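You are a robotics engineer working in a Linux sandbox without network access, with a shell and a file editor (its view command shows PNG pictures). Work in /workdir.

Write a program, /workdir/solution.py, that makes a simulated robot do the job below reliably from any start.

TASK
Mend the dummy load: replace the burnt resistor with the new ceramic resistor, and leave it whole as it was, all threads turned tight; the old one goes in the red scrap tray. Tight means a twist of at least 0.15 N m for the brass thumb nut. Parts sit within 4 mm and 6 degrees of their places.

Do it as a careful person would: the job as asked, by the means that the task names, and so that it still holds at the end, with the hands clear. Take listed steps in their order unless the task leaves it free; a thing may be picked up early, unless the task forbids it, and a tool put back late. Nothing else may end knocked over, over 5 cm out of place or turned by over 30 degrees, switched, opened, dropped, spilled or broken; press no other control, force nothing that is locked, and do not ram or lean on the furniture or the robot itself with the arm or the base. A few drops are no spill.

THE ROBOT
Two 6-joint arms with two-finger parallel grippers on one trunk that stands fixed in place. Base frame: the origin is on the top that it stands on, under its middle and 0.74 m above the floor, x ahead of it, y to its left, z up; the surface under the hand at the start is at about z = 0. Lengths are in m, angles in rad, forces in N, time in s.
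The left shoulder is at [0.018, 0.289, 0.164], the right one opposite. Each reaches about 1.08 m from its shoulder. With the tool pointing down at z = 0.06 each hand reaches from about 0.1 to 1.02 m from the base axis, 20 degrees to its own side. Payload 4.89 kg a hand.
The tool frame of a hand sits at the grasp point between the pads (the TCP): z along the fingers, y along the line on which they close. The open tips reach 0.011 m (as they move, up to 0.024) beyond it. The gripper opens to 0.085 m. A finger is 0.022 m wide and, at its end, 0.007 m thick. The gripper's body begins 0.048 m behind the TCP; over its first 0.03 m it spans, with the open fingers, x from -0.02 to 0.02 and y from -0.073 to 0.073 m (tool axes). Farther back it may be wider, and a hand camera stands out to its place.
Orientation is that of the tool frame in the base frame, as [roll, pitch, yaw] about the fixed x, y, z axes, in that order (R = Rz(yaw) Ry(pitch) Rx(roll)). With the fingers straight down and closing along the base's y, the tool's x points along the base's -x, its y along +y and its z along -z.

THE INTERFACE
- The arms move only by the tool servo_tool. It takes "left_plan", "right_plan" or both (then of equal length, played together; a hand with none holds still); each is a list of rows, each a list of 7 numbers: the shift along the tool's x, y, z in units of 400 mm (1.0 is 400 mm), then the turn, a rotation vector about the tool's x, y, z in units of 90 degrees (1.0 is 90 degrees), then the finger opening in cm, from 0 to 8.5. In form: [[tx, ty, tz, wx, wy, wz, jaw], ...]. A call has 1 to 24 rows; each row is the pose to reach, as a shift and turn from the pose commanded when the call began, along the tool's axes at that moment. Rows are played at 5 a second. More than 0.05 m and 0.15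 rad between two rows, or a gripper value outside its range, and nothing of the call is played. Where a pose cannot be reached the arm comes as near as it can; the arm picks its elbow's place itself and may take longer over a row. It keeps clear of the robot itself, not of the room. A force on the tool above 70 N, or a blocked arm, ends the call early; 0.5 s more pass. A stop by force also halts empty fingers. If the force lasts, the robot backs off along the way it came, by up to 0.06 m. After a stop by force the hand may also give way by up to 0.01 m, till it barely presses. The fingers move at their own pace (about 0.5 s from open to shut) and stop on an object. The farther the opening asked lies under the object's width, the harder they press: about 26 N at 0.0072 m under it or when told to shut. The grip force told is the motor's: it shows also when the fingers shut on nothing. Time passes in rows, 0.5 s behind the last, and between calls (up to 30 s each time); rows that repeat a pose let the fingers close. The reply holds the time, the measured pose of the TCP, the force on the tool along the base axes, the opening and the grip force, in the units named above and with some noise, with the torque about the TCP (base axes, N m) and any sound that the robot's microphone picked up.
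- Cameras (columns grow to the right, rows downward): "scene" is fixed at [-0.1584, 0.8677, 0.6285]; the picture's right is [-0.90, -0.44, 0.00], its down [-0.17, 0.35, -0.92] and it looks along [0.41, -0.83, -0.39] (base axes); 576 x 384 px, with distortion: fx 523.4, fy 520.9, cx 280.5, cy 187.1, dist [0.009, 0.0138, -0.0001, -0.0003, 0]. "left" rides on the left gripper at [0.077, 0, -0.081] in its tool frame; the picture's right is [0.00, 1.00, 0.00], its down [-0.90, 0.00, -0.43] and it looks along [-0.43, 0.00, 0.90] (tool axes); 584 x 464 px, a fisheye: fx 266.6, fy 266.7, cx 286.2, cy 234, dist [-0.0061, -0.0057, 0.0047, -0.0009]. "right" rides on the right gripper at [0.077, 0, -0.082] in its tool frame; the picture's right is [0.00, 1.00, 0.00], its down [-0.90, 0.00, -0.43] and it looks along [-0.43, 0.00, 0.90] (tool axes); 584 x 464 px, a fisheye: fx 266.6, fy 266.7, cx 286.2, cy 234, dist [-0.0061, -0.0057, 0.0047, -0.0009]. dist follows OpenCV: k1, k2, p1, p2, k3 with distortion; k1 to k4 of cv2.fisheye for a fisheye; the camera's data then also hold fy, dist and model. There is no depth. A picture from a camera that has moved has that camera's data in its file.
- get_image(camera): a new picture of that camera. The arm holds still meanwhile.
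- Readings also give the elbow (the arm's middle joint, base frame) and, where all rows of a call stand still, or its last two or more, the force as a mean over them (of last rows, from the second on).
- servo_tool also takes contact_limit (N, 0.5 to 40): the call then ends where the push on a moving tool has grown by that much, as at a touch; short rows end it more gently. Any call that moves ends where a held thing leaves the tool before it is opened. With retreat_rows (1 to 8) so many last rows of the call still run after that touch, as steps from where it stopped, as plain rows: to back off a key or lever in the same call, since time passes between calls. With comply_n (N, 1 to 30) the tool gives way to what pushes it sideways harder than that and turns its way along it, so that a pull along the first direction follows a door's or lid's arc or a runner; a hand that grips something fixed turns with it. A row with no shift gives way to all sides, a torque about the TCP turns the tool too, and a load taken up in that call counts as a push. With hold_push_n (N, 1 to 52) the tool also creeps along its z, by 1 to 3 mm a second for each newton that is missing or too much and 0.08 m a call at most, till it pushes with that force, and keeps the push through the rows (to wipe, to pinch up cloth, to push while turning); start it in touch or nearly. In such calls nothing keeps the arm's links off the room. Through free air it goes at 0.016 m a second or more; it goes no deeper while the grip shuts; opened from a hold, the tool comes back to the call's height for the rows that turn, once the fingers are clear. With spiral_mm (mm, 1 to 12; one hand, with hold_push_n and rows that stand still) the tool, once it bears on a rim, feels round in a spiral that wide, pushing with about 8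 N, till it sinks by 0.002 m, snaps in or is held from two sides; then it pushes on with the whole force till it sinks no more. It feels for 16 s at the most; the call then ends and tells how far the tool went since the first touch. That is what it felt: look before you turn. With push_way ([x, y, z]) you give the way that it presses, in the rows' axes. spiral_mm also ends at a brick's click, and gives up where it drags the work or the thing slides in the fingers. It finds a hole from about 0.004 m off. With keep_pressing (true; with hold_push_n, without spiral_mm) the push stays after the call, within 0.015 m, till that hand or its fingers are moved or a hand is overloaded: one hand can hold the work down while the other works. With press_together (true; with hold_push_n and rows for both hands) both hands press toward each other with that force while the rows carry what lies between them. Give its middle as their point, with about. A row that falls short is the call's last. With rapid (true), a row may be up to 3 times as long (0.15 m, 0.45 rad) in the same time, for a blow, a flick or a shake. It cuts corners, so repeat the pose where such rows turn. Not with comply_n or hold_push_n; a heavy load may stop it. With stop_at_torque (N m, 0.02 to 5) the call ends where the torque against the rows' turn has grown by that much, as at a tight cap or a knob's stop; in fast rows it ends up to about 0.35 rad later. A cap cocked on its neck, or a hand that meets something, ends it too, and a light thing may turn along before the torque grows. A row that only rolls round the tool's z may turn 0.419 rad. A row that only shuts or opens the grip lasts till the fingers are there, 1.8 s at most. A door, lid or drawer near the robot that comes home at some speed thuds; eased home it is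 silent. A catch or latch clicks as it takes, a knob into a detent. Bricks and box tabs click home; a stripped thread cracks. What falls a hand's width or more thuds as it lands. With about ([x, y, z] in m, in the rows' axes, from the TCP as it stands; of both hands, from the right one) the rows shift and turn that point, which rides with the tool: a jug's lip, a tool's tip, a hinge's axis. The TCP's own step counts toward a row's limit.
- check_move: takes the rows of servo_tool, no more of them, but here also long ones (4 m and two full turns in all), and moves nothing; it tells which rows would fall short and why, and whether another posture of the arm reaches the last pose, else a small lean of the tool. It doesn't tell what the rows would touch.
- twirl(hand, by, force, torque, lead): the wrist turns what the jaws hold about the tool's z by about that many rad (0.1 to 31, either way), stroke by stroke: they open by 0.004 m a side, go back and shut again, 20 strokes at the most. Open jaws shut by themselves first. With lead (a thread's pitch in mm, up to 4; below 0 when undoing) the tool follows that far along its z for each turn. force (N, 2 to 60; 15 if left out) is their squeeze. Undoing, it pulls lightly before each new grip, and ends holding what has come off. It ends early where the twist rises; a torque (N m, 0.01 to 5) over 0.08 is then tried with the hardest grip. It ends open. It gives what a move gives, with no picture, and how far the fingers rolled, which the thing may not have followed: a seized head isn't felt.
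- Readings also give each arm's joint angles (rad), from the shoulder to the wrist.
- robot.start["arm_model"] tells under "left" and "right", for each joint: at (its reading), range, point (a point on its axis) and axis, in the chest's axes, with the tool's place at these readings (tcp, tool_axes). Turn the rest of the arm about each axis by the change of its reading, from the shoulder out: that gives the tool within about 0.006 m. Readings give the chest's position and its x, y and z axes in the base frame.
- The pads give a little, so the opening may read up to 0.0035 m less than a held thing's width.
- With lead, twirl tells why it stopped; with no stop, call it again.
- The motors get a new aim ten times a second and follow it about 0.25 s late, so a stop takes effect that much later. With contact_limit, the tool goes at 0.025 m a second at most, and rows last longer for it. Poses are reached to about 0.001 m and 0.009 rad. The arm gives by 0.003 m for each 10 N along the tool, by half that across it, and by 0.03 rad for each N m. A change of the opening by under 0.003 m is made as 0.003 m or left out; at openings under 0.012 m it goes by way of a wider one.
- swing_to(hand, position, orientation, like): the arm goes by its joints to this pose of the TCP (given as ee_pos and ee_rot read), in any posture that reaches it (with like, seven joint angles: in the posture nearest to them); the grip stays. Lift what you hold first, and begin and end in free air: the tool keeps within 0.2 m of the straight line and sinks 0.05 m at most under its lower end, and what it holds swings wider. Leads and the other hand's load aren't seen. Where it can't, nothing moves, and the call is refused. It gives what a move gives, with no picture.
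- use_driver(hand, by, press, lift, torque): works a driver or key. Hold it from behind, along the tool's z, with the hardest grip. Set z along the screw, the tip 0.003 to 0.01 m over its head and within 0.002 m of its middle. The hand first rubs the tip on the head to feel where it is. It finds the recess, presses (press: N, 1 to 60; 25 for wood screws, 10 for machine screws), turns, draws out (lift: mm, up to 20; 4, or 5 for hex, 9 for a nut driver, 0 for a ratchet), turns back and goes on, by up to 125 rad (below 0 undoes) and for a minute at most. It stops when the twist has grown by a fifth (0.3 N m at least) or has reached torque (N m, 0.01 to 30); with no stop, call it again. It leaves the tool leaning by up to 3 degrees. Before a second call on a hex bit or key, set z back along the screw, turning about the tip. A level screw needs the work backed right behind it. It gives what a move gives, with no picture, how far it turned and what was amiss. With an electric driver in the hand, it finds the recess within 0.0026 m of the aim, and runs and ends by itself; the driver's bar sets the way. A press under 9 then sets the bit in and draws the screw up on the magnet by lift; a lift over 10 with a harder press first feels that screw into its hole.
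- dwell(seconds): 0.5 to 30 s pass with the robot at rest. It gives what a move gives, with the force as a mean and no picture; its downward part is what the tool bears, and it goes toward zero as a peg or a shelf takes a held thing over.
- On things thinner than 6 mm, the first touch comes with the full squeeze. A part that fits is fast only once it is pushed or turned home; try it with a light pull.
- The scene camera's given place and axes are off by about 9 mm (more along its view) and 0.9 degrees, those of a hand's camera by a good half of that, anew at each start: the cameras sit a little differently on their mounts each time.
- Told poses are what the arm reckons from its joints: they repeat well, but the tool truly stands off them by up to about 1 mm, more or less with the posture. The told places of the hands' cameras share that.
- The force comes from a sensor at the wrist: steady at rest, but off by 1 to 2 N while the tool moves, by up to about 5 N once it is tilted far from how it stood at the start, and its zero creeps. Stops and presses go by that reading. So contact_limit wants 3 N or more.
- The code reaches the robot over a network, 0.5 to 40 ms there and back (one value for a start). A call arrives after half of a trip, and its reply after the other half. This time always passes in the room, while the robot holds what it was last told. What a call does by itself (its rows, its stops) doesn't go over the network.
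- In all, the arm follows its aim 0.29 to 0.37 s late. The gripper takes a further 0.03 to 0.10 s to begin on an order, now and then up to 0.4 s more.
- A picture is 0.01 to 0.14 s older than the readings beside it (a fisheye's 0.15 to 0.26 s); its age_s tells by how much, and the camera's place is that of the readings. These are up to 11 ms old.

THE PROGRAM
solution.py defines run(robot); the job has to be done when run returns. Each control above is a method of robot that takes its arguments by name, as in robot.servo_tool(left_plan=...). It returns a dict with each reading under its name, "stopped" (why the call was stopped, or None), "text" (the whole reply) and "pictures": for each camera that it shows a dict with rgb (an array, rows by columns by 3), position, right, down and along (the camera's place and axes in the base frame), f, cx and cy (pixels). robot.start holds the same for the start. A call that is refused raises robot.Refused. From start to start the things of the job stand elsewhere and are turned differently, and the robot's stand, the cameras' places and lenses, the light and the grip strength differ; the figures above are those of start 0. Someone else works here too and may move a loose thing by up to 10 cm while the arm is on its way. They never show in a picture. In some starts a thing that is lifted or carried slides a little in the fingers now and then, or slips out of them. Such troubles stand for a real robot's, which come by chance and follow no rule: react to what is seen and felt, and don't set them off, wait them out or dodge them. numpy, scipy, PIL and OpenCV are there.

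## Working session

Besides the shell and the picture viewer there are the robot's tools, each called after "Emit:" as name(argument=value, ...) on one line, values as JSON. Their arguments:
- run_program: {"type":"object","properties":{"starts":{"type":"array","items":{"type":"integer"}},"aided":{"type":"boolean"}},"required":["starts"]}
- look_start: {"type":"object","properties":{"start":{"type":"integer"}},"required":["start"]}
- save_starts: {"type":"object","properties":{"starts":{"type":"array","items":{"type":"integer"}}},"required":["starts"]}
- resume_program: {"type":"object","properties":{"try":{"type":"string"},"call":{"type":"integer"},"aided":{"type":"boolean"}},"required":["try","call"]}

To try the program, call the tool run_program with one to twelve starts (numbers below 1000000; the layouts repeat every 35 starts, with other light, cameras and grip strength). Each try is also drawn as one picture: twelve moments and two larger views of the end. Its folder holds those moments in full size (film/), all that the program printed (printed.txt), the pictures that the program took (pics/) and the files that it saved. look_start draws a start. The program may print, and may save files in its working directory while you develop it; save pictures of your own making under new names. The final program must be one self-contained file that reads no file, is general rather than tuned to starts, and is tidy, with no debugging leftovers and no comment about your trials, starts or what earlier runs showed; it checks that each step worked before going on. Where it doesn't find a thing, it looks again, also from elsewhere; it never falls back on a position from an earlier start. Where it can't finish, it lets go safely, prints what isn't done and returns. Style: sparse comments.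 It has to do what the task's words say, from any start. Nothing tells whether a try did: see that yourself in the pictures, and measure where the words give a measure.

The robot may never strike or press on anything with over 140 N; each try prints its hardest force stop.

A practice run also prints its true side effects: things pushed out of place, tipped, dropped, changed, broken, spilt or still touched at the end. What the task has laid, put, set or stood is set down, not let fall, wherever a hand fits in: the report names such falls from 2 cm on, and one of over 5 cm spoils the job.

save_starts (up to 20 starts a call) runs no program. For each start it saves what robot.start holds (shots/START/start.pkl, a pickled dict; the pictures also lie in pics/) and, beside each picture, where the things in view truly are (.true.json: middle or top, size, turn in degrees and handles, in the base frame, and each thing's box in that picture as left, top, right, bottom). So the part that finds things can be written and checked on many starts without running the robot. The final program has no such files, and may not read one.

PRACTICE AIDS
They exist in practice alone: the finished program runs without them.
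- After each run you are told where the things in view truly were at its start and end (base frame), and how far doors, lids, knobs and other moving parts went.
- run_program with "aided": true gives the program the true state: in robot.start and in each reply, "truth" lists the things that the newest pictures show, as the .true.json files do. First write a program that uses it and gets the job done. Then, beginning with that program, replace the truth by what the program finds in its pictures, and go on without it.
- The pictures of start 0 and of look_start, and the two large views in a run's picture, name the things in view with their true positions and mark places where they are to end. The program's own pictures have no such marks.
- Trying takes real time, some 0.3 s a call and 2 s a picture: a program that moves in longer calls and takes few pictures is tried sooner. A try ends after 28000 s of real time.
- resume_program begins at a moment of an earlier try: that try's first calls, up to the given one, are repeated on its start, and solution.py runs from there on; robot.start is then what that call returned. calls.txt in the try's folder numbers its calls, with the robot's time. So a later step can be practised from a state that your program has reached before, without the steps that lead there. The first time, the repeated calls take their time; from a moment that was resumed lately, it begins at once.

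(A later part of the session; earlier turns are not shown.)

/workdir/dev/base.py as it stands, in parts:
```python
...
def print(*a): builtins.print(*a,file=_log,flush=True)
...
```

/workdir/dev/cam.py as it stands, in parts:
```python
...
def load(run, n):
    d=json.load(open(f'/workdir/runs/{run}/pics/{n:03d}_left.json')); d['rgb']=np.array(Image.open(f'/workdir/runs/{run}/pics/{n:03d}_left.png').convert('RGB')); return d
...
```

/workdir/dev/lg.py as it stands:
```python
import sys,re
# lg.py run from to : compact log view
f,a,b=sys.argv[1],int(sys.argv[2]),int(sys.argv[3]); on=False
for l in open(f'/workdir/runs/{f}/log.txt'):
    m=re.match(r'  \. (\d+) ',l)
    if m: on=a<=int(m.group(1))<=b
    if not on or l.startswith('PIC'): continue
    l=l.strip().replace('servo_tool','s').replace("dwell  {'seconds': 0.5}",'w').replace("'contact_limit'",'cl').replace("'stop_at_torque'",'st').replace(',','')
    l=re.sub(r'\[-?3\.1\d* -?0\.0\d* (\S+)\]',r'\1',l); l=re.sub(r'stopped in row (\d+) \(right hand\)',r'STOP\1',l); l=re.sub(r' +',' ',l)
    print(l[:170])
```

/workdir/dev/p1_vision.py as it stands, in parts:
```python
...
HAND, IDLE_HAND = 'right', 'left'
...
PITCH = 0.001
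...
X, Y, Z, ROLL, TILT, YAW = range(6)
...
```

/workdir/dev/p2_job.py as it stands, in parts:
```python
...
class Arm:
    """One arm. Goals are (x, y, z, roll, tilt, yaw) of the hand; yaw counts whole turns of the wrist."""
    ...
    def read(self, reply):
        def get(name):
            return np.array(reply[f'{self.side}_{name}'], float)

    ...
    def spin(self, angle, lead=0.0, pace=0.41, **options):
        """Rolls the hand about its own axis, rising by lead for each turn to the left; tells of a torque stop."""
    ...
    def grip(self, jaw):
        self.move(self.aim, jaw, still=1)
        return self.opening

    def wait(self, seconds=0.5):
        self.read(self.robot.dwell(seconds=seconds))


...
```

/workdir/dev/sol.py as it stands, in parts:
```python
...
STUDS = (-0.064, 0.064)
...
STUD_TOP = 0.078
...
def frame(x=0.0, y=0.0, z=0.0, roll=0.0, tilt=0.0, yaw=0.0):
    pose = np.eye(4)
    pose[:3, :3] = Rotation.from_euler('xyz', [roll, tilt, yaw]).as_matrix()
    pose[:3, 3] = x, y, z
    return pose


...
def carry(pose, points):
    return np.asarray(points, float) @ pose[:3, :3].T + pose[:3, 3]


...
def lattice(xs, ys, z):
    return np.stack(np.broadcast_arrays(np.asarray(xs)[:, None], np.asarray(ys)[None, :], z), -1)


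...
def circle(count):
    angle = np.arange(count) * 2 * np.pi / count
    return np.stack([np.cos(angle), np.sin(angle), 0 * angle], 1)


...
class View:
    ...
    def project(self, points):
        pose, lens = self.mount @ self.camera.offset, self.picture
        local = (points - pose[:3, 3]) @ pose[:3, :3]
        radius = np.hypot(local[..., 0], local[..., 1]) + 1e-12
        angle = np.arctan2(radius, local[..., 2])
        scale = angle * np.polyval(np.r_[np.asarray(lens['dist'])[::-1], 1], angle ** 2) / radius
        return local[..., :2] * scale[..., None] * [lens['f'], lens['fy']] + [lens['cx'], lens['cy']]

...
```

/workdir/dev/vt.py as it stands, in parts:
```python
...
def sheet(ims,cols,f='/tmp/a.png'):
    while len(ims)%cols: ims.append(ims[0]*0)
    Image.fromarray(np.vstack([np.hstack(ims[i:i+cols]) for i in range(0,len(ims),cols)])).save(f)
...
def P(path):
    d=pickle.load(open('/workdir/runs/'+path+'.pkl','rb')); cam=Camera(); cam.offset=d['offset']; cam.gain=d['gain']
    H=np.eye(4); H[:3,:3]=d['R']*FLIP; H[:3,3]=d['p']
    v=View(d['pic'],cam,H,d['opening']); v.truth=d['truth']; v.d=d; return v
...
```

```bash
cd /workdir && for s in 0 1 9 14 21 31 33 34; do echo "== $s"; grep "NOTE\|EXC" runs/022_start$s/log.txt | grep -v "STEP\|stud" | sed 's/NOTE //; s/ call=[0-9]* pic=/ p/; s/ t=[0-9]*//; s/  */ /g; s/F \[[^]]*\]//; s/stopped in row//; s/the commanded pose.*//' | cut -c1-70 | tr '\n' ';' | cut -c1-2600; echo; done
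```

```text
== 0
set -0.0 p9 ;EXC Setback  16 (right hand): the held thing left the tool; ;set -0.3 p17 ;set 0.0 p19 ;set -0.2 p24 ;held 0.67 p32 [ 0.6 -0. -9.6 0. 0. 180. ];down (0, 0) 7.0  p32 ;held 0.85 p33 [ 0.6 -0. -9.1 0. 0. 180. ];down (0, 0) 7.3  p33 ;held 0.90 p34 [ 0.6 -0. -9.1 0. 0. 180. ];down (1, 0) 7.7  p34 ;held 0.85 p35 [ 0.6 -0. -9.1 0. 0. 180. ];down (-1, 0) 7.4  p35 ;held 0.88 p36 [ 0.6 -0. -9.1 0. 0. 180. ];down (0, 1) 6.4  p36 ;held 0.85 p37 [ 0.6 0. -10.1 0. 0. 180. ];down (0, -1) 6.7  p37 ;held 0.89 p38 [ 0.6 0. -9.6 0. 0. 180. ];down (0, 0) 7.1  p38 ;held 0.89 p39 [ 0.6 0. -9.6 0. 0. 180. ];EXC Setback the new resistor does not go into its place;set 2.0 p39 ;held 0.93 p44 [ 0. 0. -11.6 0. 0. -0. ];down (0, 0) 0.6  p44 ;seated 0.87 p45 [-1.2 0.4 0. 0. 0. 0. ];held 0.96 p49 [ 0.3 0.4 -22.7 0. 0. -0. ];down (0, 0) -3.2  p49 ;seated 0.91 p50 [ 0.2 -0.4 0. 0. 0. 0.3];held 0.88 p54 [ 0.3 0.1 -3.2 0. 0. -0.2];down (0, 0) -0.6  p54 ;seated 0.66 p55 [ 0.2 -0.1 -0.2 0.7 0.3 0.1];EXC Setback the right thumb nut was not between the fingers;held 0.94 p63 [ 0.6 -0. -12.9 0. 0. 0. ];down (0, 0) -0.2  p63 ;twist -0.07 0.053 -0.023 p65 ;twist -0.09 0.093 -0.023 p65 ;twist -0.10 0.113 -0.023 p65 ;twist -0.12 0.070 -0.023 p65 ;twist -0.13 0.097 -0.023 p65 ;twist -0.15 0.133 -0.023 p65 ;twist -0.16 0.147 -0.023 p65 ;twist -0.16 0.117 -0.023 p65 ;twist -0.18 0.103 -0.023 p65 ;twist -0.19 0.097 -0.023 p65 ;twist -0.20 0.133 -0.023 p65 ;twist -0.21 0.103 -0.023 p65 ;twist -0.24 0.080 -0.050 p65 ;twist -0.26 0.080 -0.050 p65 ;twist -0.27 0.150 -0.050 p65 ;twist -0.28 0.147 -0.050 p65 ;twist -0.29 0.203 -0.050 p65 ;twist -0.30 0.180 -0.050 p65 ;twist -0.31 0.180 -0.050 p65 ;twist -0.32 0.180 -0.050 p65 ;twist -0.32 0.133 -0.050 p65 ;twist -0.33 0.123 -0.050 p65 ;twist -0.35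 0.117 -0.050 p65 ;twist -0.36 0.120 -0.050 p65 ;twist -0.38 0.083 -0.020 p65 ;twist -0.40 0.130 -0.020 p65 ;twist -0.41 0.110 -0.020 p65 ;twist -0.42 0.010 -0.020 p65 ;twist -0.45 0.213 -0.020 p65 ;twist -0.46 0.170 -0.020 p65 ;twist -0.46 0.187 -0.020 p65 ;twist -0.47 0.157 -0.020 p65 ;twist -0.48 0.153 -0.020 p65 ;twist -0.49 0.120 -0.020 p65 ;twist -0.50 0.130 -0.020 p65 ;twist -0.51 0.130 -0.020 p65 ;twist -0.54 0.127 -0.030 p65 ;twist -0.55 0.060 -0.030 p65 ;twist -0.57 0.150 -0.030 p65 ;twist -0.58 0.100 -0.030 p65 ;twist -0.59 0.140 -0.030 p65 ;twist -0.60 0.173 -0.030 p65 ;twist -0.61 0.227 -0.030 p65 ;twist -0.62 0.253 -0.030 p65 ;held 0.84 p69 [ -0.4 -0.1 -12.5 -0. 0. -0. ];down (0, 0) 10.1  p69 ;held 0.81 p70 [ -0.9 0. -12.2 -0. 0. -0. ];down (0, 0) 10.5  p70 ;held 0.81 p71 [ -0.6 0. -12.5 0

== 1
set -0.1 p9 ;set -0.2 p11 ;set 0.5 p13 ;set 1.4 p15 ;set 0.0 p20 ;held 0.88 p28 [ 0. 0. -11.5 0. 0. 180. ];down (0, 0) 0.8  p28 ;seated 0.85 p29 [-0.5 -1.4 0. 0. 0. -0.1];held 0.93 p33 [ 0.9 0.3 -19.6 -0. 0. 0.1];down (0, 0) 24.6  p33 ;held 0.94 p34 [ 0.9 0.4 -20. 0. 0. 0.1];down (0, 0) -2.9  p34 ;seated 0.85 p35 [-0.5 -0. 0. 0. 0. -0.2];held 0.83 p39 [-0.1 0.6 -0.5 0. 0. -0.3];down (0, 0) -0.4  p39 ;seated 0.66 p40 [-0.1 0.3 -0.2 -0.1 0.3 0.2];held 0.96 p44 [ 0.8 0.7 -12.8 -0. 0. 0. ];down (0, 0) -1.4  p44 ;twist -0.09 0.090 -0.010 p46 ;twist -0.10 0.000 -0.010 p46 ;twist -0.12 0.150 -0.010 p46 ;twist -0.13 0.150 -0.010 p46 ;twist -0.14 0.100 -0.010 p46 ;twist -0.16 0.127 -0.010 p46 ;twist -0.17 0.150 -0.010 p46 ;twist -0.17 0.183 -0.010 p46 ;twist -0.18 0.190 -0.010 p46 ;held 0.85 p50 [ 0. 0.2 -12.5 0. 0. -0. ];down (0, 0) 8.7  p50 ;held 0.85 p51 [ 0.5 0.5 -12.7 -0. 0. 0. ];down (0, 0) 7.9  p51 ;held 0.83 p52 [ 0.6 0.6 -13.1 -0. 0. 0. ];down (1, 0) 7.6  p52 ;held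 0.87 p53 [ 0.8 0.6 -13. -0. 0. 0. ];down (-1, 0) 7.0  p53 ;held 0.87 p54 [ 0.8 0.6 -13.2 -0. 0. 0. ];down (0, 1) 7.3  p54 ;held 0.84 p55 [ 0.9 0.7 -13.1 0. 0. 0. ];down (0, -1) -1.1  p55 ;twist -0.09 0.070 0.010 p57 ;twist -0.11 0.060 0.010 p57 ;twist -0.12 0.107 0.010 p57 ;twist -0.14 0.157 0.010 p57 ;twist -0.14 0.137 0.010 p57 ;twist -0.15 0.183 0.010 p57 ;twist -0.16 0.183 0.010 p57 ;twist -0.17 0.150 0.010 p57 ;twist -0.18 0.163 0.010 p57 ;twist -0.19 0.170 0.010 p57 ;twist -0.20 0.120 0.010 p57 ;twist -0.21 0.120 0.010 p57 ;twist -0.24 0.120 0.010 p57 ;twist -0.25 0.020 0.010 p57 ;twist -0.27 0.133 0.010 p57 ;twist -0.28 0.227 0.010 p57 ;twist -0.29 0.187 0.010 p57 ;twist -0.30 0.163 0.010 p57 ;twist -0.30 0.143 0.010 p57 ;twist -0.31 0.127 0.010 p57 ;twist -0.32 0.033 0.010 p57 ;twist -0.35 0.090 0.010 p57 ;twist -0.36 0.040 0.010 p57 ;twist -0.38 0.257 0.010 p57 ;

== 9
set -0.2 p9 ;set -0.4 p11 ;set 0.0 p13 ;set 0.0 p15 ;set 0.1 p20 ;held 0.81 p28 [ 0.2 0. -10. 0. 0. 180. ];down (0, 0) 5.7  p28 ;held 0.86 p29 [ 0.2 0. -9.5 0. 0. 180. ];down (0, 0) 6.4  p29 ;held 0.83 p30 [ 0.2 0. -9.5 0. 0. 180. ];down (1, 0) 6.4  p30 ;held 0.83 p31 [ 0.2 0. -9. 0. 0. 180. ];down (-1, 0) 5.9  p31 ;held 0.82 p32 [ 0.2 0. -10. 0. 0. 180. ];down (0, 1) 4.9  p32 ;held 0.85 p33 [ 0.2 0. -9.5 0. 0. 180. ];down (0, -1) 7.3  p33 ;held 0.83 p34 [ 0.2 0. -9.5 0. 0. 180. ];down (0, 0) 5.9  p34 ;held 0.85 p35 [ 0.2 0. -9. 0. 0. 180. ];EXC Setback the new resistor does not go into its place;set 2.6 p35 ;held 0.91 p40 [ 0.1 0. -12.8 0. 0. -0. ];down (0, 0) -0.7  p40 ;seated 0.65 p41 [-0.4 1.6 0. 0. 0. 1.6];held 0.91 p45 [ 0.1 -0.7 -17.3 0. 0. -0.2];down (0, 0) 26.2  p45 ;held 0.92 p46 [ 0.2 -0.7 -17.7 0. 0. -0.2];down (0, 0) -0.8  p46 ;seated 0.88 p47 [-0.1 0.1 0. 0. 0. -0.2];held 0.82 p51 [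 0.9 -0.9 -0.7 0. 0. -0.3];down (0, 0) -0.4  p51 ;seated 0.67 p52 [-0.4 0.5 -0.2 0.3 0.3 0.3];held 0.91 p56 [ 0.8 -0.7 -12.9 -0. 0. 0. ];down (0, 0) -0.7  p56 ;twist -0.07 0.140 0.010 p58 ;twist -0.08 0.150 0.010 p58 ;twist -0.09 0.057 0.010 p58 ;twist -0.11 0.117 0.010 p58 ;twist -0.12 0.140 0.010 p58 ;twist -0.13 0.167 0.010 p58 ;twist -0.13 0.180 0.010 p58 ;twist -0.14 0.160 0.010 p58 ;twist -0.15 0.157 0.010 p58 ;twist -0.16 0.150 0.010 p58 ;twist -0.17 0.133 0.010 p58 ;twist -0.18 0.140 0.010 p58 ;twist -0.21 0.117 0.007 p58 ;twist -0.22 0.163 0.007 p58 ;twist -0.23 0.163 0.007 p58 ;twist -0.24 0.147 0.007 p58 ;twist -0.24 0.170 0.007 p58 ;twist -0.25 0.183 0.007 p58 ;twist -0.26 0.173 0.007 p58 ;twist -0.27 0.163 0.007 p58 ;twist -0.28 0.133 0.007 p58 ;twist -0.29 0.043 0.007 p58 ;twist -0.31 0.163 0.007 p58 ;twist -0.32 0.173 0.007 p58 ;twist -0.35 0.120 0.023 p58 ;twist -0.36 0.130 0.023 p58 ;twist -0.37 0.143 0.023 p58 ;twist -0.38 0.183 0.023 p58 ;twist -0.39 0.157 0.023 p58 ;twist -0.39 0.137 0.023 p58 ;twist -0.40 0.117 0.023 p58 ;twist -0.41 0.077 0.023 p58 ;twist -0.43 0.097 0.023 p58 ;twist -0.45 0.067 0.023 p58 ;twist -0.46 0.213 0.023 p58 ;held 0.83 p62 [ 0.9 -0.5 -12.6 -0. 0. -0. ];down (0, 0) 8.4  p62 ;held 0.84 p63 [ 1. -0.7 -12.5 0. 0. 0. ];down (0, 0) 7.9  p63 ;held 0.84 p64 [ 1.3 -0.7 -12.8 0. 0. 0. ];down (1, 0) 7.5  p64 ;held 0.79 p65 [ 1.6 -1. -13. 0. 0. 0. ];down (-1, 0) 8.1  p65 ;held 0.85 p66 [ 1.1 -0.6 -12.6 0. 0. 0. ];down (0, 1) 8.8  p66 ;held 0.80 p67 [ 1.3 -0.9 -12.4 0. 0. 0. ];down (0, -1) 7.8  p67 ;held 0.83 p68 [ 1.2 -0.7 -12.2 0. 0. 0. ];down (0, 0) 8.3  p68 ;held 0.80 p69 [ 1.3 -1. -12.3 0. 0. 0. ];EXC Setback the left thumb

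== 14
set -0.4 p9 ;set 0.4 p11 ;set -0.3 p13 ;set -0.1 p15 ;set -0.4 p20 ;set 0.0 p26 ;held 0.87 p31 [ 0.2 -0. -10.1 0. 0. 180. ];down (0, 0) 6.0  p31 ;held 0.85 p32 [ 0.2 -0. -10.1 0. 0. 180. ];down (0, 0) 7.2  p32 ;held 0.86 p33 [ 0.2 -0. -10.1 0. 0. 180. ];down (1, 0) 6.3  p33 ;held 0.90 p34 [ 0.2 -0. -10.6 0. 0. 180. ];down (-1, 0) 6.6  p34 ;held 0.88 p35 [ 0.2 -0. -10.1 0. 0. 180. ];down (0, 1) 5.3  p35 ;held 0.82 p36 [ 0.2 -0. -10.1 0. 0. 180. ];down (0, -1) 7.2  p36 ;held 0.87 p37 [ 0.2 -0. -10.1 0. 0. 180. ];down (0, 0) 7.3  p37 ;held 0.90 p38 [ 0.2 -0. -10.1 0. 0. 180. ];EXC Setback the new resistor does not go into its place;set 1.8 p38 ;held 0.94 p43 [ 0.5 0. -12.6 -0. 0. -0. ];down (0, 0) 0.0  p43 ;seated 0.87 p44 [-0.3 1.1 0. 0. 0. -0.3];EXC Setback  4 (right hand): the held thing left the tool; ;held 0.91 p51 [ 0.2 0.4 -17.1 0. 0. -0. ];down (0, 0) -0.5  p51 ;seated 0.94 p52 [ 0.4 -0.3 0. 0. 0. 0.2];held 0.91 p56 [ 0.1 0.4 -0.2 0. 0. 0.1];down (0, 0) -0.2  p56 ;seated 0.68 p57 [-0. 0. -0.2 0.1 0.3 0. ];held 0.96 p61 [ -0.5 0.4 -12.6 0. 0. 0. ];down (0, 0) -0.1  p61 ;twist -0.03 0.090 0.000 p63 ;twist -0.05 0.120 0.000 p63 ;twist -0.06 0.000 0.000 p63 ;twist -0.08 0.180 0.000 p63 ;twist -0.09 0.090 0.000 p63 ;twist -0.11 0.093 0.000 p63 ;twist -0.12 0.133 0.000 p63 ;twist -0.13 0.190 0.000 p63 ;twist -0.14 0.197 0.000 p63 ;held 0.84 p67 [ -0.4 0.4 -11.4 0. 0. -0. ];down (0, 0) 10.1  p67 ;held 0.83 p68 [ -0.3 0.5 -11.8 -0. 0. 0. ];down (0, 0) 9.0  p68 ;held 0.83 p69 [ -0.4 0.5 -11.8 -0. 0. 0. ];down (1, 0) 9.3  p69 ;held 0.82 p70 [ -0.3 0.2 -11.5 -0. 0. 0. ];down (-1, 0) 10.1  p70 ;held 0.84 p71 [ -0.3 0.4 -11.8 -0. 0. 0. ];down (0, 1) 9.5  p71 ;held 0.83 p72 [ 0. 0.5 -12. -0. 0. 0. ];down (0, -1) 0.0  p72 ;twist -0.06 0.163 0.017 p74 ;twist -0.07 0.073 0.017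 p74 ;twist -0.09 0.110 0.017 p74 ;twist -0.10 0.103 0.017 p74 ;twist -0.11 0.170 0.017 p74 ;twist -0.12 0.170 0.017 p74 ;twist -0.13 0.133 0.017 p74 ;twist -0.14 0.150 0.017 p74 ;twist -0.15 0.157 0.017 p74 ;twist -0.16 0.113 0.017 p74 ;twist -0.17 0.107 0.017 p74 ;twist -0.18 0.073 0.017 p74 ;twist -0.21 0.157 0.007 p74 ;twist -0.22 0.197 0.007 p74 ;twist -0.23 0.193 0.007 p74 ;twist -0.23 0.200 0.007 p74 ;twist -0.24 0.193 0.007 p74 ;twist -0.25 0.177 0.007 p74 ;twist -0.26 0.090 0.007 p74 ;twist -0.28 0.127 0.007 p74 ;twist -0.29 0.123 0.007 p74 ;twist -0.30 0.023 0.007 p74 ;twist -0.32 0.263 0.007 p74 ;

== 21
set 0.0 p9 ;set -1.2 p11 ;set -0.1 p13 ;set -0.1 p15 ;set 0.3 p20 ;held 0.90 p28 [ 0.1 0. -13.4 0. 0. -0. ];down (0, 0) 2.8  p28 ;held 0.93 p29 [ 0.1 0. -13.4 0. 0. 0. ];down (0, 0) 3.0  p29 ;held 0.92 p30 [ 0.1 0. -13.4 0. 0. 0. ];down (1, 0) 4.0  p30 ;held 0.88 p31 [ 0.1 0. -13.4 0. 0. 0. ];down (-1, 0) 2.6  p31 ;held 0.90 p32 [ 0.1 0. -13.4 0. 0. 0. ];down (0, 1) -1.2  p32 ;seated 0.85 p33 [-0.4 1.8 0. 0. 0. 0.1];EXC Setback the clamp bar was not between the fingers;held 0.91 p42 [ 1.1 0.1 -20.7 0. 0. 0. ];down (0, 0) -3.9  p42 ;seated 0.88 p43 [-0.5 -0.4 0. 0. 0. -0.2];held 0.86 p47 [ 0.6 0.2 -0.3 0. 0. 0.2];down (0, 0) -0.3  p47 ;seated 0.65 p48 [ 0.3 -0.6 -0.3 -0.4 0.4 0. ];held 1.00 p52 [ 0.7 0.1 -12.7 0. 0. -0. ];down (0, 0) -0.9  p52 ;twist -0.04 0.123 -0.043 p54 ;twist -0.05 0.153 -0.043 p54 ;twist -0.06 0.123 -0.043 p54 ;twist -0.07 0.090 -0.043 p54 ;twist -0.08 0.113 -0.043 p54 ;twist -0.10 0.153 -0.043 p54 ;twist -0.10 0.190 -0.043 p54 ;twist -0.11 0.183 -0.043 p54 ;twist -0.12 0.153 -0.043 p54 ;twist -0.13 0.153 -0.043 p54 ;twist -0.14 0.120 -0.043 p54 ;twist -0.15 0.073 -0.043 p54 ;twist -0.20 0.147 -0.033 p54 ;twist -0.21 0.107 -0.033 p54 ;twist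 -0.22 0.097 -0.033 p54 ;twist -0.24 0.107 -0.033 p54 ;twist -0.25 0.123 -0.033 p54 ;twist -0.26 0.063 -0.033 p54 ;twist -0.28 0.153 -0.033 p54 ;twist -0.29 0.210 -0.033 p54 ;twist -0.30 0.177 -0.033 p54 ;twist -0.30 0.173 -0.033 p54 ;twist -0.31 0.207 -0.033 p54 ;held 0.86 p58 [ 0.7 0.3 -13.2 -0. 0. -0. ];down (0, 0) 8.3  p58 ;held 0.86 p59 [ 1.2 -0.1 -13.6 -0. 0. 0. ];down (0, 0) 8.9  p59 ;held 0.86 p60 [ 1. -0. -13.4 -0. 0. 0. ];down (1, 0) 7.6  p60 ;held 0.89 p61 [ 1.3 0.1 -13.4 -0. 0. 0. ];down (-1, 0) 8.6  p61 ;held 0.84 p62 [ 0.9 0.1 -12.8 -0. 0. -0. ];down (0, 1) 9.5  p62 ;held 0.83 p63 [ 1.6 0.3 -13.7 -0. 0. -0. ];down (0, -1) 7.7  p63 ;held 0.89 p64 [ 1.4 -0. -13.2 -0. 0. -0. ];down (0, 0) 8.9  p64 ;held 0.86 p65 [ 1.3 0.2 -13.5 0. 0. -0. ];EXC Setback the left thumb nut does not go into its place;set -1.3 p65 ;held 0.84 p69 [ 1.3 0.1 -13.3 0. 0. 0. ];down (0, 0) 7.3  p69 ;held 0.90 p70 [ 1. 0.2 -12.5 0. 0. 0. ];down (0, 0) 7.9  p70 ;held 0.86 p71 [ 1.2 0.2 -12.9 0. 0. 0. ];down (1, 0) 6.2  p71 ;held 0.84 p72 [ 1.8 0. -13.2 0. 0. 0. ];down (-1, 0) 7.9  p72 ;held 0.86 p73 [ 1.3 0. -12.7 0. 0. 0. ];down (0, 1) 8.4  p73 ;held 0.84 p74 [ 1.4 -0.2 -12.8 0. 0. 0. ];down (0, -1) 7.6  p74 ;held 0.86 p75 [ 1.8 0.3 -13.4 0. 0. 0. ];down (0, 0) 6.7  p75 ;held 0.90 p76 [ 1.6 0. -13.1 0. 0. 0. ];EXC Setback the left thumb nut does not go into its place;set -1.4 p76 ;EXC Failure it went wrong time afte

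== 31
set -0.0 p9 ;set -0.3 p11 ;set -0.4 p13 ;set -0.0 p15 ;set -0.2 p20 ;set -0.6 p26 ;held 0.91 p31 [ -0. -0. -10.9 0. 0. 180. ];down (0, 0) 2.0  p31 ;seated 0.62 p32 [2.1 0.9 0. 0. 0. 0. ];held 0.85 p36 [ 0.7 0.5 -20.7 0. 0. 0.3];down (0, 0) -3.6  p36 ;seated 0.85 p37 [ 0.2 -0.1 0. 0. 0. -0.1];EXC Setback the hood does not come free;held 0.84 p44 [-0.3 0.1 -0.2 0. 0. 0.1];down (0, 0) 0.2  p44 ;seated 0.63 p45 [ 0.2 0.5 0. 0.2 0.3 -0.1];held 0.91 p49 [ 1.1 0.3 -13.3 -0. 0. 0. ];down (0, 0) 3.7  p49 ;held 0.91 p50 [ 1.9 0.4 -14. -0. 0. 0. ];twist -0.05 0.180 0.010 p52 ;twist -0.06 0.093 0.010 p52 ;twist -0.08 0.107 0.010 p52 ;twist -0.09 0.163 0.010 p52 ;twist -0.10 0.210 0.010 p52 ;twist -0.11 0.207 0.010 p52 ;twist -0.11 0.233 0.010 p52 ;held 0.77 p56 [ 0.5 0.5 -12.1 0. 0. -0. ];down (0, 0) 8.4  p56 ;held 0.82 p57 [ 0.6 0.6 -11.8 0. 0. -0. ];down (0, 0) 8.7  p57 ;held 0.82 p58 [ 0.2 0.5 -11.8 0. 0. -0. ];down (1, 0) 9.2  p58 ;held 0.76 p59 [ 0.8 0.8 -12.2 0. 0. -0. ];down (-1, 0) 8.2  p59 ;held 0.80 p60 [ 0.3 0.3 -11.9 0. 0. -0. ];down (0, 1) 9.7  p60 ;held 0.79 p61 [ 0.6 0.5 -11.9 0. 0. 0. ];down (0, -1) 3.2  p61 ;held 0.82 p62 [ 0.9 0.4 -12.5 0. 0. 0. ];twist -0.05 0.160 0.010 p64 ;twist -0.06 0.180 0.010 p64 ;twist -0.07 0.093 0.010 p64 ;twist -0.08 0.050 0.010 p64 ;twist -0.10 0.040 0.010 p64 ;twist -0.12 0.097 0.010 p64 ;twist -0.13 0.137 0.010 p64 ;twist -0.14 0.177 0.010 p64 ;twist -0.15 0.183 0.010 p64 ;

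== 33
set 0.8 p9 ;set 3.2 p11 ;set -0.2 p13 ;EXC Setback  1 (right hand): the held thing left the tool; ;set 0.0 p18 ;set -0.1 p23 ;held 0.84 p31 [ -0. -0. -12.6 0. 0. 180. ];down (0, 0) 5.3  p31 ;held 0.82 p32 [ -0. 0. -13.1 0. 0. 180. ];down (0, 0) 4.7  p32 ;held 0.82 p33 [ -0. 0. -12.6 0. 0. 180. ];down (1, 0) 5.2  p33 ;held 0.84 p34 [ -0. 0. -12.6 0. 0. 180. ];down (-1, 0) 5.2  p34 ;held 0.80 p35 [ -0. 0. -12.6 0. 0. 180. ];down (0, 1) 1.0  p35 ;seated 0.77 p36 [-1.5 -1.3 0. 0. 0. 0.2];held 0.92 p40 [ 0.8 0. -17.9 0. 0. -0.1];down (0, 0) -0.2  p40 ;seated 0.94 p41 [-0.5 0.1 0. 0. 0. 0.2];held 0.86 p45 [ 0.3 0.4 0.1 -0. 0. -0.1];down (0, 0) 0.2  p45 ;seated 0.68 p46 [ 0. -0.4 -0.1 0.1 0.2 0. ];EXC Setback  4 (right hand): the held thing left the tool; ;held 0.88 p52 [ 0.7 0.3 -12.9 -0. 0. 0. ];down (0, 0) -0.4  p52 ;twist 1.00 -0.033 0.013 p54 ;twist 0.98 0.007 0.013 p54 ;twist 0.96 0.007 0.013 p54 ;twist 0.93 -0.003 0.013 p54 ;twist 0.91 0.007 0.013 p54 ;twist 0.88 0.017 0.013 p54 ;twist 0.86 0.007 0.013 p54 ;twist 0.84 0.017 0.013 p54 ;twist 0.81 0.027 0.013 p54 ;twist 0.79 -0.003 0.013 p54 ;twist 0.77 0.017 0.013 p54 ;twist 0.74 0.017 0.013 p54 ;twist -0.12 0.113 -0.003 p54 ;twist -0.13 0.083 -0.003 p54 ;twist -0.15 0.083 -0.003 p54 ;twist -0.16 0.087 -0.003 p54 ;twist -0.18 0.063 -0.003 p54 ;twist -0.20 0.150 -0.003 p54 ;twist -0.20 0.173 -0.003 p54 ;twist -0.21 0.193 -0.003 p54 ;twist -0.22 0.153 -0.003 p54 ;twist -0.23 0.160 -0.003 p54 ;twist -0.24 0.153 -0.003 p54 ;twist -0.25 0.147 -0.003 p54 ;twist -0.28 0.150 0.007 p54 ;twist -0.29 0.170 0.007 p54 ;twist -0.30 0.133 0.007 p54 ;twist -0.31 0.110 0.007 p54 ;twist -0.32 0.153 0.007 p54 ;twist -0.33 0.133 0.007 p54 ;twist -0.34 0.053 0.007 p54 ;twist -0.36 0.087 0.007 p54 ;twist -0.38 0.240 0.007 p54 ;held 0.88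 p58 [ 0.8 0.2 -12.4 -0. 0. -0. ];down (0, 0) 8.5  p58 ;held 0.86 p59 [ 0.9 0.2 -12.5 0. 0. -0. ];down (0, 0) 8.0  p59 ;held 0.91 p60 [ 0.7 0.2 -12.4 0. 0. -0. ];down (1, 0) 9.0  p60 ;held 0.89 p61 [ 1.2 0.3 -12.8 0. 0. -0. ];down (-1, 0) 8.5  p61 ;held 0.86 p62 [ 0.8 0.3 -12.8 0. 0. -0. ];down (0, 1) 9.4  p62 ;held 0.89 p63 [ 0.8 0.3 -12.7 0. 0. -0. ];down (0, -1) 7.4  p63 ;held 0.86 p64 [ 1.3 0.1 -13.1 0. 0. -0. ];down (0, 0) 7.6  p64 ;held 0.86 p65 [ 1.2 0.4 -13. 0. 0. -0. ];EXC Setback the left thumb nut does not go into its place;set -0.7 p65 ;held 0.87 p69 [ 0.2 0.2 -11.7 0. 0. 0. ];down (0, 0) 11.3  p69 ;held 0.84 p70 [ 0.6 0.3 -14.3 0. 0. -0. ];down (0, 0) 8.5  p70 ;held 0.85 p71 [ 0.5 0.1 -14.4 0. 0. -0. ];down (1, 0) 8.1  p71 ;held 0.86 p72 [ -0.1 0.1 -14. 0. 0. -0. ];down (-1, 0) 9.1 

== 34
set 0.1 p9 ;set -0.3 p11 ;set -0.4 p13 ;set 0.1 p15 ;set 0.0 p20 ;held 0.92 p28 [ 0.3 0. -11.7 -0. 0. 0. ];down (0, 0) 0.1  p28 ;seated 0.54 p29 [-2.9 0.1 0. 0. 0. -0.1];EXC Setback the new resistor does not sit in its place;set 3.3 p33 ;held 0.96 p38 [ -0.5 0. -12.3 -0. 0. -0. ];down (0, 0) 0.0  p38 ;seated 0.87 p39 [-0.1 2.3 0. 0. 0. -0.1];held 0.87 p43 [ 0.3 1. -17.9 0. 0. 0.2];down (0, 0) -1.2  p43 ;seated 0.89 p44 [-0. -0.1 0. 0. 0. -0.1];held 0.85 p48 [ 0.3 0.9 -0.8 -0. 0. 0.2];down (0, 0) -0.1  p48 ;seated 0.66 p49 [ 0.1 -0.4 -0.1 -0.2 0.2 -0.3];held 0.96 p53 [ -0.2 1.1 -12.7 0. 0. 0. ];down (0, 0) -0.4  p53 ;twist 3.60 0.027 -0.017 p55 ;twist 3.58 0.037 -0.017 p55 ;twist 3.56 0.027 -0.017 p55 ;twist 3.54 0.027 -0.017 p55 ;twist 3.51 0.027 -0.017 p55 ;twist 3.49 0.027 -0.017 p55 ;twist 3.47 0.037 -0.017 p55 ;twist 3.45 0.027 -0.017 p55 ;twist 3.42 0.027 -0.017 p55 ;twist 3.40 0.027 -0.017 p55 ;twist 3.38 0.037 -0.017 p55 ;twist 3.36 0.017 -0.017 p55 ;twist -0.07 0.090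 -0.010 p55 ;twist -0.08 0.120 -0.010 p55 ;twist -0.09 0.170 -0.010 p55 ;twist -0.10 0.107 -0.010 p55 ;twist -0.12 0.127 -0.010 p55 ;twist -0.13 0.113 -0.010 p55 ;twist -0.14 0.080 -0.010 p55 ;twist -0.16 0.140 -0.010 p55 ;twist -0.17 0.090 -0.010 p55 ;twist -0.18 -0.020 -0.010 p55 ;twist -0.20 0.113 -0.010 p55 ;twist -0.22 0.167 -0.010 p55 ;twist -0.24 0.177 -0.017 p55 ;twist -0.25 0.137 -0.017 p55 ;twist -0.26 0.057 -0.017 p55 ;twist -0.28 0.127 -0.017 p55 ;twist -0.29 0.157 -0.017 p55 ;twist -0.30 0.173 -0.017 p55 ;twist -0.31 0.143 -0.017 p55 ;twist -0.32 0.140 -0.017 p55 ;twist -0.33 0.123 -0.017 p55 ;twist -0.34 0.087 -0.017 p55 ;twist -0.35 0.147 -0.017 p55 ;twist -0.36 0.107 -0.017 p55 ;twist -0.39 0.070 -0.013 p55 ;twist -0.40 0.133 -0.013 p55 ;twist -0.41 0.083 -0.013 p55 ;twist -0.43 0.073 -0.013 p55 ;twist -0.45 0.203 -0.013 p55 ;twist -0.46 0.197 -0.013 p55 ;twist -0.46 0.200 -0.013 p55 ;twist -0.47 0.200 -0.013 p55 ;twist -0.48 0.163 -0.013 p55 ;twist -0.49 0.157 -0.013 p55 ;twist -0.50 0.113 -0.013 p55 ;twist -0.51 0.153 -0.013 p55 ;twist -0.54 0.097 -0.013 p55 ;twist -0.55 0.067 -0.013 p55 ;twist -0.57 0.123 -0.013 p55 ;twist -0.58 0.083 -0.013 p55 ;twist -0.60 0.120 -0.013 p55 ;twist -0.61 0.220 -0.013 p55 ;twist -0.62 0.260 -0.013 p55 ;held 0.97 p59 [ -0. 1.1 -13.1 -0. 0. 0. ];down (0, 0) 8.1  p59 ;held 0.93 p60 [ 0.3 0.9 -13.6 -0. 0. 0. ];down (0, 0) 7.5  p60 ;held 1.00 p61 [ 0.4 1.1 -13.7 -0. 0. 0. ];down (1, 0) 7.9  p61 ;held 0.99 p62 [ 0.3 0.8 -13.7 -0. 0. 0. ];down (-1, 0) 7.4  p62 ;held 0.99 p63 [ 1. 1. -14.2 -0. 0. 0. ];down (0, 1) 6.9  p63 ;held 1.00 p64 [ 1.
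```

```bash
cd /workdir && n=$(grep -m1 "NOTE twist" runs/022_start9/log.txt | sed 's/.*call=\([0-9]*\).*/\1/'); python dev/lg.py 022_start9 $((n-12)) $((n+26)) | grep -v "NOTE" | cut -c1-150
```

```text
. 479 t=705 s 2 [329.9 114.4 99.3] 0.621 F [0.3 0.0 0.7] M [0.0 0.05 0.01] op 0.036 0.0 j7 -2.887
. 480 t=706 s 2 [329.7 114.5 99.4] 0.621 F [-1.3 1.7 1.1] M [-0.07 0.0 0.01] op 0.0245 34.8 j7 -2.885
. 481 t=710 s 15 {st: 0.07} [328.9 114.3 98.8] -2.856 F [0.6 1.4 0.1] M [-0.01 0.06 -0.06] op 0.024 34.7 j7 0.593 STOP10: the torque grew by the amoun
. 482 t=711 s 2 [328.8 114.3 98.7] -2.843 F [0.2 0.1 0.7] M [-0.02 0.02 0.01] op 0.036 0.1 j7 0.581
. 483 t=712 s 1 [329.5 114.8 98.8] -2.843 F [0.3 0.1 0.7] M [0.0 0.04 0.0] op 0.036 0.0 j7 0.581
. 484 t=713 s 2 [330.3 114. 98.4] -2.843 F [1.0 0.4 0.8] M [-0.06 0.13 0.01] op 0.036 0.1 j7 0.579
. 485 t=714 s 2 [329. 114. 99.] -2.843 F [0.5 0.3 0.7] M [-0.05 0.08 0.01] op 0.036 0.1 j7 0.579
. 486 t=715 s 2 [330. 114.3 99. ] -2.843 F [0.2 0.3 0.4] M [-0.03 0.0 0.02] op 0.036 0.1 j7 0.579
. 487 t=716 w [330. 114.3 98.9] -2.843 F [0.1 0.3 0.7] M [-0.05 0.01 0.02] op 0.036 0.0 j7 0.579
. 488 t=717 w [330. 114.3 98.9] -2.843 F [0.3 0.2 0.3] M [-0.03 0.03 0.0] op 0.036 0.1 j7 0.579
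. 489 t=718 w [329.9 114.3 98.9] -2.843 F [0.4 0.3 0.3] M [-0.04 0.05 0.01] op 0.036 0.0 j7 0.579
. 490 t=720 s 2 [329.7 114.3 99. ] -2.843 F [-0.4 0.6 0.3] M [0.04 0.12 0.0] op 0.0235 34.8 j7 0.579
. 491 t=721 s 3 [329.7 114.2 99.1] -2.988 F [0.7 0.0 1.3] M [-0.02 0.08 0.15] op 0.0235 34.6 j7 0.723
. 492 t=722 s 2 [329.6 114.1 99.1] -3.051 F [0.2 -0.7 1.2] M [0.01 0.03 0.16] op 0.0235 34.6 j7 0.787
. 493 t=723 s 2 [329.6 114. 99.1] -3.106 F [-0.3 0.1 1.0] M [-0.05 -0.02 0.21] op 0.0235 35.0 j7 0.843
. 494 t=724 w [329.6 113.9 99.1] -3.11 F [0.3 -0.3 0.8] M [-0.05 0.09 0.06] op 0.0235 35.0 j7 0.846
. 495 t=725 w [329.6 113.8 99.1] -3.112 F [-0.3 -0.9 1.2] M [-0.04 0.01 0.07] op 0.0235 34.6 j7 0.846
. 496 t=726 w [329.6 113.8 99.1] -3.112 F [0.0 -0.9 1.2] M [-0.07 0.06 0.07] op 0.0235 34.6 j7 0.846
. 497 t=727 s 3 [329.8 113.7 99.1] 3.056 F [0.6 -0.5 0.4] M [-0.01 0.06 0.29] op 0.024 34.5 j7 0.962
. 498 t=728 w [329.8 113.6 99.1] 3.051 F [-0.6 -2.2 2.6] M [-0.03 0.11 0.16] op 0.024 34.9 j7 0.967
. 499 t=729 w [329.8 113.6 99.1] 3.049 F [1.2 -0.2 0.1] M [-0.06 0.03 0.12] op 0.024 34.6 j7 0.969
. 500 t=730 w [329.8 113.5 99.1] 3.049 F [0.0 -2.4 1.3] M [-0.02 0.04 0.1] op 0.024 34.8 j7 0.969
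. 501 t=732 s 2 [329.7 113.4 99.1] 2.983 F [-0.1 -1.2 1.4] M [-0.07 0.03 0.31] op 0.024 35.0 j7 1.035
. 502 t=732 w [329.7 113.3 99.1] 2.978 F [-1.2 -1.0 1.2] M [-0.05 -0.05 0.18] op 0.024 34.8 j7 1.04
. 503 t=734 w [329.7 113.2 99.1] 2.976 F [-0.3 -0.9 0.5] M [0.0 0.03 0.12] op 0.024 34.5 j7 1.04
. 504 t=735 w [329.7 113.2 99.1] 2.976 F [-0.3 -1.1 0.3] M [0.02 -0.03 0.15] op 0.024 34.9 j7 1.042
. 505 t=736 s 2 [329.8 113.3 99. ] 2.917 F [-1.6 -6.3 2.4] M [-0.14 0.03 0.39] op 0.024 35.0 j7 1.101
. 506 t=737 w [329.8 113.2 99. ] 2.911 F [-1.4 -6.4 1.9] M [-0.02 0.04 0.22] op 0.024 34.9 j7 1.108
. 507 t=738 w [329.7 113.2 99. ] 2.91 F [-1.0 -5.8 1.5] M [-0.1 0.06 0.15] op 0.024 34.7 j7 1.11
. 508 t=739 w [329.7 113.2 99. ] 2.908 F [-1.6 -6.3 2.0] M [-0.01 -0.02 0.16] op 0.024 34.6 j7 1.11
. 509 t=740 s 2 [330. 113.3 99. ] 2.864 F [-0.1 -5.7 1.6] M [-0.14 0.08 0.39] op 0.0245 34.6 j7 1.155
. 510 t=741 w [329.9 113.3 99. ] 2.859 F [-0.9 -6.3 2.2] M [-0.13 0.11 0.22] op 0.0245 34.6 j7 1.161
. 511 t=742 w [329.9 113.3 99. ] 2.857 F [-0.7 -5.7 0.7] M [-0.05 -0.03 0.19] op 0.0245 34.7 j7 1.162
. 512 t=743 w [329.9 113.3 99. ] 2.857 F [-1.4 -6.1 1.9] M [-0.06 -0.02 0.16] op 0.0245 34.9 j7 1.164
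. 513 t=744 s 2 [329.7 113.2 98.9] 2.8 F [0.8 -3.2 0.4] M [-0.07 0.03 0.34] op 0.0245 34.9 j7 1.22
. 514 t=745 w [329.5 113. 98.9] 2.796 F [1.3 -2.7 0.7] M [-0.04 -0.03 0.18] op 0.0245 34.7 j7 1.225
. 515 t=746 w [329.4 113. 98.9] 2.795 F [-0.5 -5.4 3.2] M [-0.05 0.05 0.19] op 0.0245 35.0 j7 1.227
. 516 t=747 w [329.4 112.9 98.9] 2.793 F [0.9 -3.8 0.6] M [-0.01 0.07 0.14] op 0.0245 34.8 j7 1.227
. 517 t=748 s 2 [329.7 112.8 98.8] 2.735 F [-0.5 -6.0 1.8] M [-0.11 0.11 0.31] op 0.0248 35.2 j7 1.283
```

```bash
cd /workdir && grep -n "^490 \|^ *490[ :.]" runs/022_start9/calls.txt | cut -c1-200; sed -n 488,491p runs/022_start9/calls.txt | cut -c1-160; cat dev/p1_vision.py dev/p2_job.py > solution.py; cat >> solution.py <<'E'
def run(robot):
    arm = Arm(robot, HAND); arm.jaw = 0.0
    f = open('log.txt', 'w')
    def show(tag):
        m = arm.twist; F = arm.force.copy()
        r = robot.get_image(camera=HAND)
        T = [o for o in r.get('truth') or [] if 'nut' in o['name'] or 'hood' in o['name']]
        if tag == 'first': print(T, file=f)
        arm.wait()
        print(tag, 'yaw %.1f' % np.degrees(arm.at[YAW]), 'M %.2f -> %.2f' % (m, arm.twist), F, [(o['name'][:5], o['yaw']) for o in T if o['centre'][2] > 0.04], file=f, flush=True)
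    show('first')
    for k in range(12):
        arm.spin(-0.1, PITCH, pace=0.05); show('tight')
    arm.grip(0.036); arm.grip(0.0); show('regrip')
    for k in range(12):
        arm.spin(0.1, PITCH, pace=0.05); show('undo')
E
```

```text
490:490 719.5 s servo_tool
488 717.2 s dwell
489 718.2 s dwell
490 719.5 s servo_tool
491 720.8 s servo_tool
```

Emit:
resume_program(try="022_start9", call=490, aided=true)

```text
start 9: the program ran to its end; ended at 777 s after 78 calls; force stops 0; side effects: load nut is still touched; picture: runs/023_start9/film.png
truly, at the start (base frame, m): ceramic resistor middle [0.372, -0.035, 0.019], turned 97.0 degrees; grey vented hood middle [0.33, 0.18, 0.057], turned -90.0 degrees; brass thumb nut middle [0.33, 0.244, 0.079], turned -90.0 degrees; brass thumb nut middle [0.33, 0.116, 0.079], turned -90.0 degrees; red scrap tray top [0.255, -0.035, 0.014], turned -90.0 degrees; dummy load leaflet middle [0.596, 0.147, 0.133], turned -90.0 degrees; finned heat sink middle [0.33, 0.171, 0.049], turned -90.0 degrees; green job board middle [0.32, 0.18, 0.012], turned -90.0 degrees; red scrap tray middle [0.255, -0.035, 0.022], turned -90.0 degrees
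truly, at the end (base frame, m): ceramic resistor middle [0.33, 0.139, 0.051], turned -90.0 degrees; grey vented hood middle [0.33, 0.177, 0.057], turned -90.0 degrees; brass thumb nut middle [0.219, 0.267, 0.017], turned -125.0 degrees; brass thumb nut middle [0.33, 0.113, 0.079], turned -56.0 degrees; burnt resistor middle [0.257, -0.036, 0.023], turned 180.0 degrees; red scrap tray top [0.255, -0.035, 0.014], turned -90.0 degrees; finned heat sink middle [0.33, 0.168, 0.049], turned -90.0 degrees; green job board middle [0.32, 0.18, 0.012], turned -90.0 degrees; red scrap tray middle [0.255, -0.035, 0.022], turned -90.0 degrees; dummy load leaflet middle [0.596, 0.147, 0.133], turned -90.0 degrees
```

```bash
cd /workdir && cut -c1-900 runs/023_start9/log.txt
```

```text
[{'name': 'grey vented hood', 'centre': [0.329, 0.178, 0.057], 'size': [0.158, 0.056, 0.03], 'yaw': -90.0, 'tilt': 0, 'foot_top_z': [0.042, 0.072]}, {'name': 'brass thumb nut', 'centre': [0.219, 0.266, 0.017], 'size': [0.025, 0.024, 0.014], 'yaw': -125.0, 'tilt': 0, 'foot_top_z': [0.01, 0.024]}, {'name': 'brass thumb nut', 'centre': [0.329, 0.114, 0.079], 'size': [0.025, 0.024, 0.014], 'yaw': -91.0, 'tilt': 0, 'foot_top_z': [0.072, 0.086]}]
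first yaw 17.1 M 0.00 -> 0.01 [-0.4  0.6  0.3] [('grey ', -90.0), ('brass', -91.0)]
tight yaw 11.6 M 0.12 -> 0.06 [ 0.  -0.7  2. ] [('grey ', -90.0), ('brass', -97.0)]
tight yaw 6.0 M 0.16 -> 0.07 [ 0.4 -0.4  0.7] [('grey ', -90.0), ('brass', -102.0)]
tight yaw 0.1 M 0.23 -> 0.11 [1.  0.2 0.6] [('grey ', -90.0), ('brass', -107.0)]
tight yaw -5.4 M 0.30 -> 0.18 [-0.2 -0.8  1.4] [('grey ', -90.0), ('brass', -111.0)]
tight yaw -11.0 M 0.33 -> 0.20 [ 0.4 -0.1  0.3] [('grey ', -90.0), ('brass', -116.0)]
tight yaw -16.9 M 0.38 -> 0.21 [ 1.8 -3.1  0.9] [('grey ', -90.0), ('brass', -119.0)]
tight yaw -22.7 M 0.30 -> 0.19 [-0.2 -3.4  1.2] [('grey ', -90.0), ('brass', -120.0)]
tight yaw -28.4 M 0.24 -> 0.19 [-1.4 -5.   1.3] [('grey ', -90.0), ('brass', -120.0)]
tight yaw -34.1 M 0.14 -> 0.12 [-0.9 -4.7  1.9] [('grey ', -90.0), ('brass', -120.0)]
tight yaw -40.2 M 0.04 -> 0.02 [-2.4 -2.5  2.1] [('grey ', -90.0), ('brass', -120.0)]
tight yaw -45.9 M 0.06 -> -0.01 [-1.9 -4.2  1.6] [('grey ', -90.0), ('brass', -120.0)]
tight yaw -50.9 M 0.35 -> 0.19 [-1.5 -2.5  0.8] [('grey ', -90.0), ('brass', -120.0)]
regrip yaw -50.7 M 0.07 -> 0.13 [-0.4 -0.4  1.5] [('grey ', -90.0), ('brass', -120.0)]
undo yaw -46.0 M -0.24 -> -0.09 [-2.4 -2.6  2. ] [('grey ', -90.0), ('brass', -120.0)]
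undo yaw -40.4 M -0.28 -> -0.12 [-2.1 -2.3  0. ] [('grey ', -90.0), ('brass', -115.0)]
undo yaw -34.5 M -0.21 -> -0.08 [-2.3 -3.1  1.3] [('grey ', -90.0), ('brass', -110.0)]
undo yaw -28.6 M -0.13 -> -0.06 [-2.2 -2.6  1.2] [('grey ', -90.0), ('brass', -103.0)]
undo yaw -23.1 M -0.09 -> -0.04 [-0.9 -5.7  1.2] [('grey ', -90.0), ('brass', -98.0)]
undo yaw -17.4 M -0.05 -> -0.02 [-0.6 -6.3  1.3] [('grey ', -90.0), ('brass', -92.0)]
undo yaw -11.7 M -0.03 -> -0.02 [-0.6 -5.8  1.7] [('grey ', -90.0), ('brass', -86.0)]
undo yaw -5.9 M -0.03 -> -0.02 [-1.1 -5.7  0.9] [('grey ', -90.0), ('brass', -80.0)]
undo yaw -0.1 M -0.02 -> -0.01 [-0.6 -5.7  1.7] [('grey ', -90.0), ('brass', -74.0)]
undo yaw 5.8 M -0.02 -> -0.02 [-1.  -5.6  0.9] [('grey ', -90.0), ('brass', -68.0)]
undo yaw 11.6 M -0.02 -> -0.03 [-0.8 -5.4  1.2] [('grey ', -90.0), ('brass', -62.0)]
undo yaw 17.2 M -0.02 -> 0.00 [ 1.4 -3.7  0.3] [('grey ', -90.0), ('brass', -56.0)]
```

```bash
cd /workdir
grep -H "NOTE stud" runs/022_start*/log.txt | sed 's/runs.//; s/.log.txt.*pic=/ /' | awk '{printf "%s/p%03d ", $1, $2}' > /tmp/studs; cat /tmp/studs; cd dev; cat > t6.py <<'E'
from vt import *
ims=[]
for f in open('/tmp/studs').read().split():
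    v=P(f); load=v.d['load']; x=STUDS[0] if 'right' in v.d['held'][0] else STUDS[1]
    pose=load@frame(x,0,STUD_TOP)
    g=lattice(np.arange(-75,75)*0.00012,np.arange(-75,75)*0.00012,0.)
    px=v.project(carry(pose,g)).astype(np.float32)
    im=np.clip(cv2.remap(v.rgb,px[...,0],px[...,1],cv2.INTER_CUBIC)*1.2,0,255).astype(np.uint8)
    cv2.circle(im,(75,75),1,(255,0,0),-1)
    ims.append(im)
sheet(ims,7)
E
python t6.py
```

```text
022_start0/p062 022_start0/p068 022_start0/p079 022_start1/p043 022_start1/p049 022_start14/p060 022_start14/p066 022_start21/p051 022_start21/p057 022_start21/p068 022_start31/p048 022_start31/p055 022_start33/p051 022_start33/p057 022_start33/p068 022_start34/p052 022_start34/p058 022_start9/p055 022_start9/p061 022_start9/p072 
```

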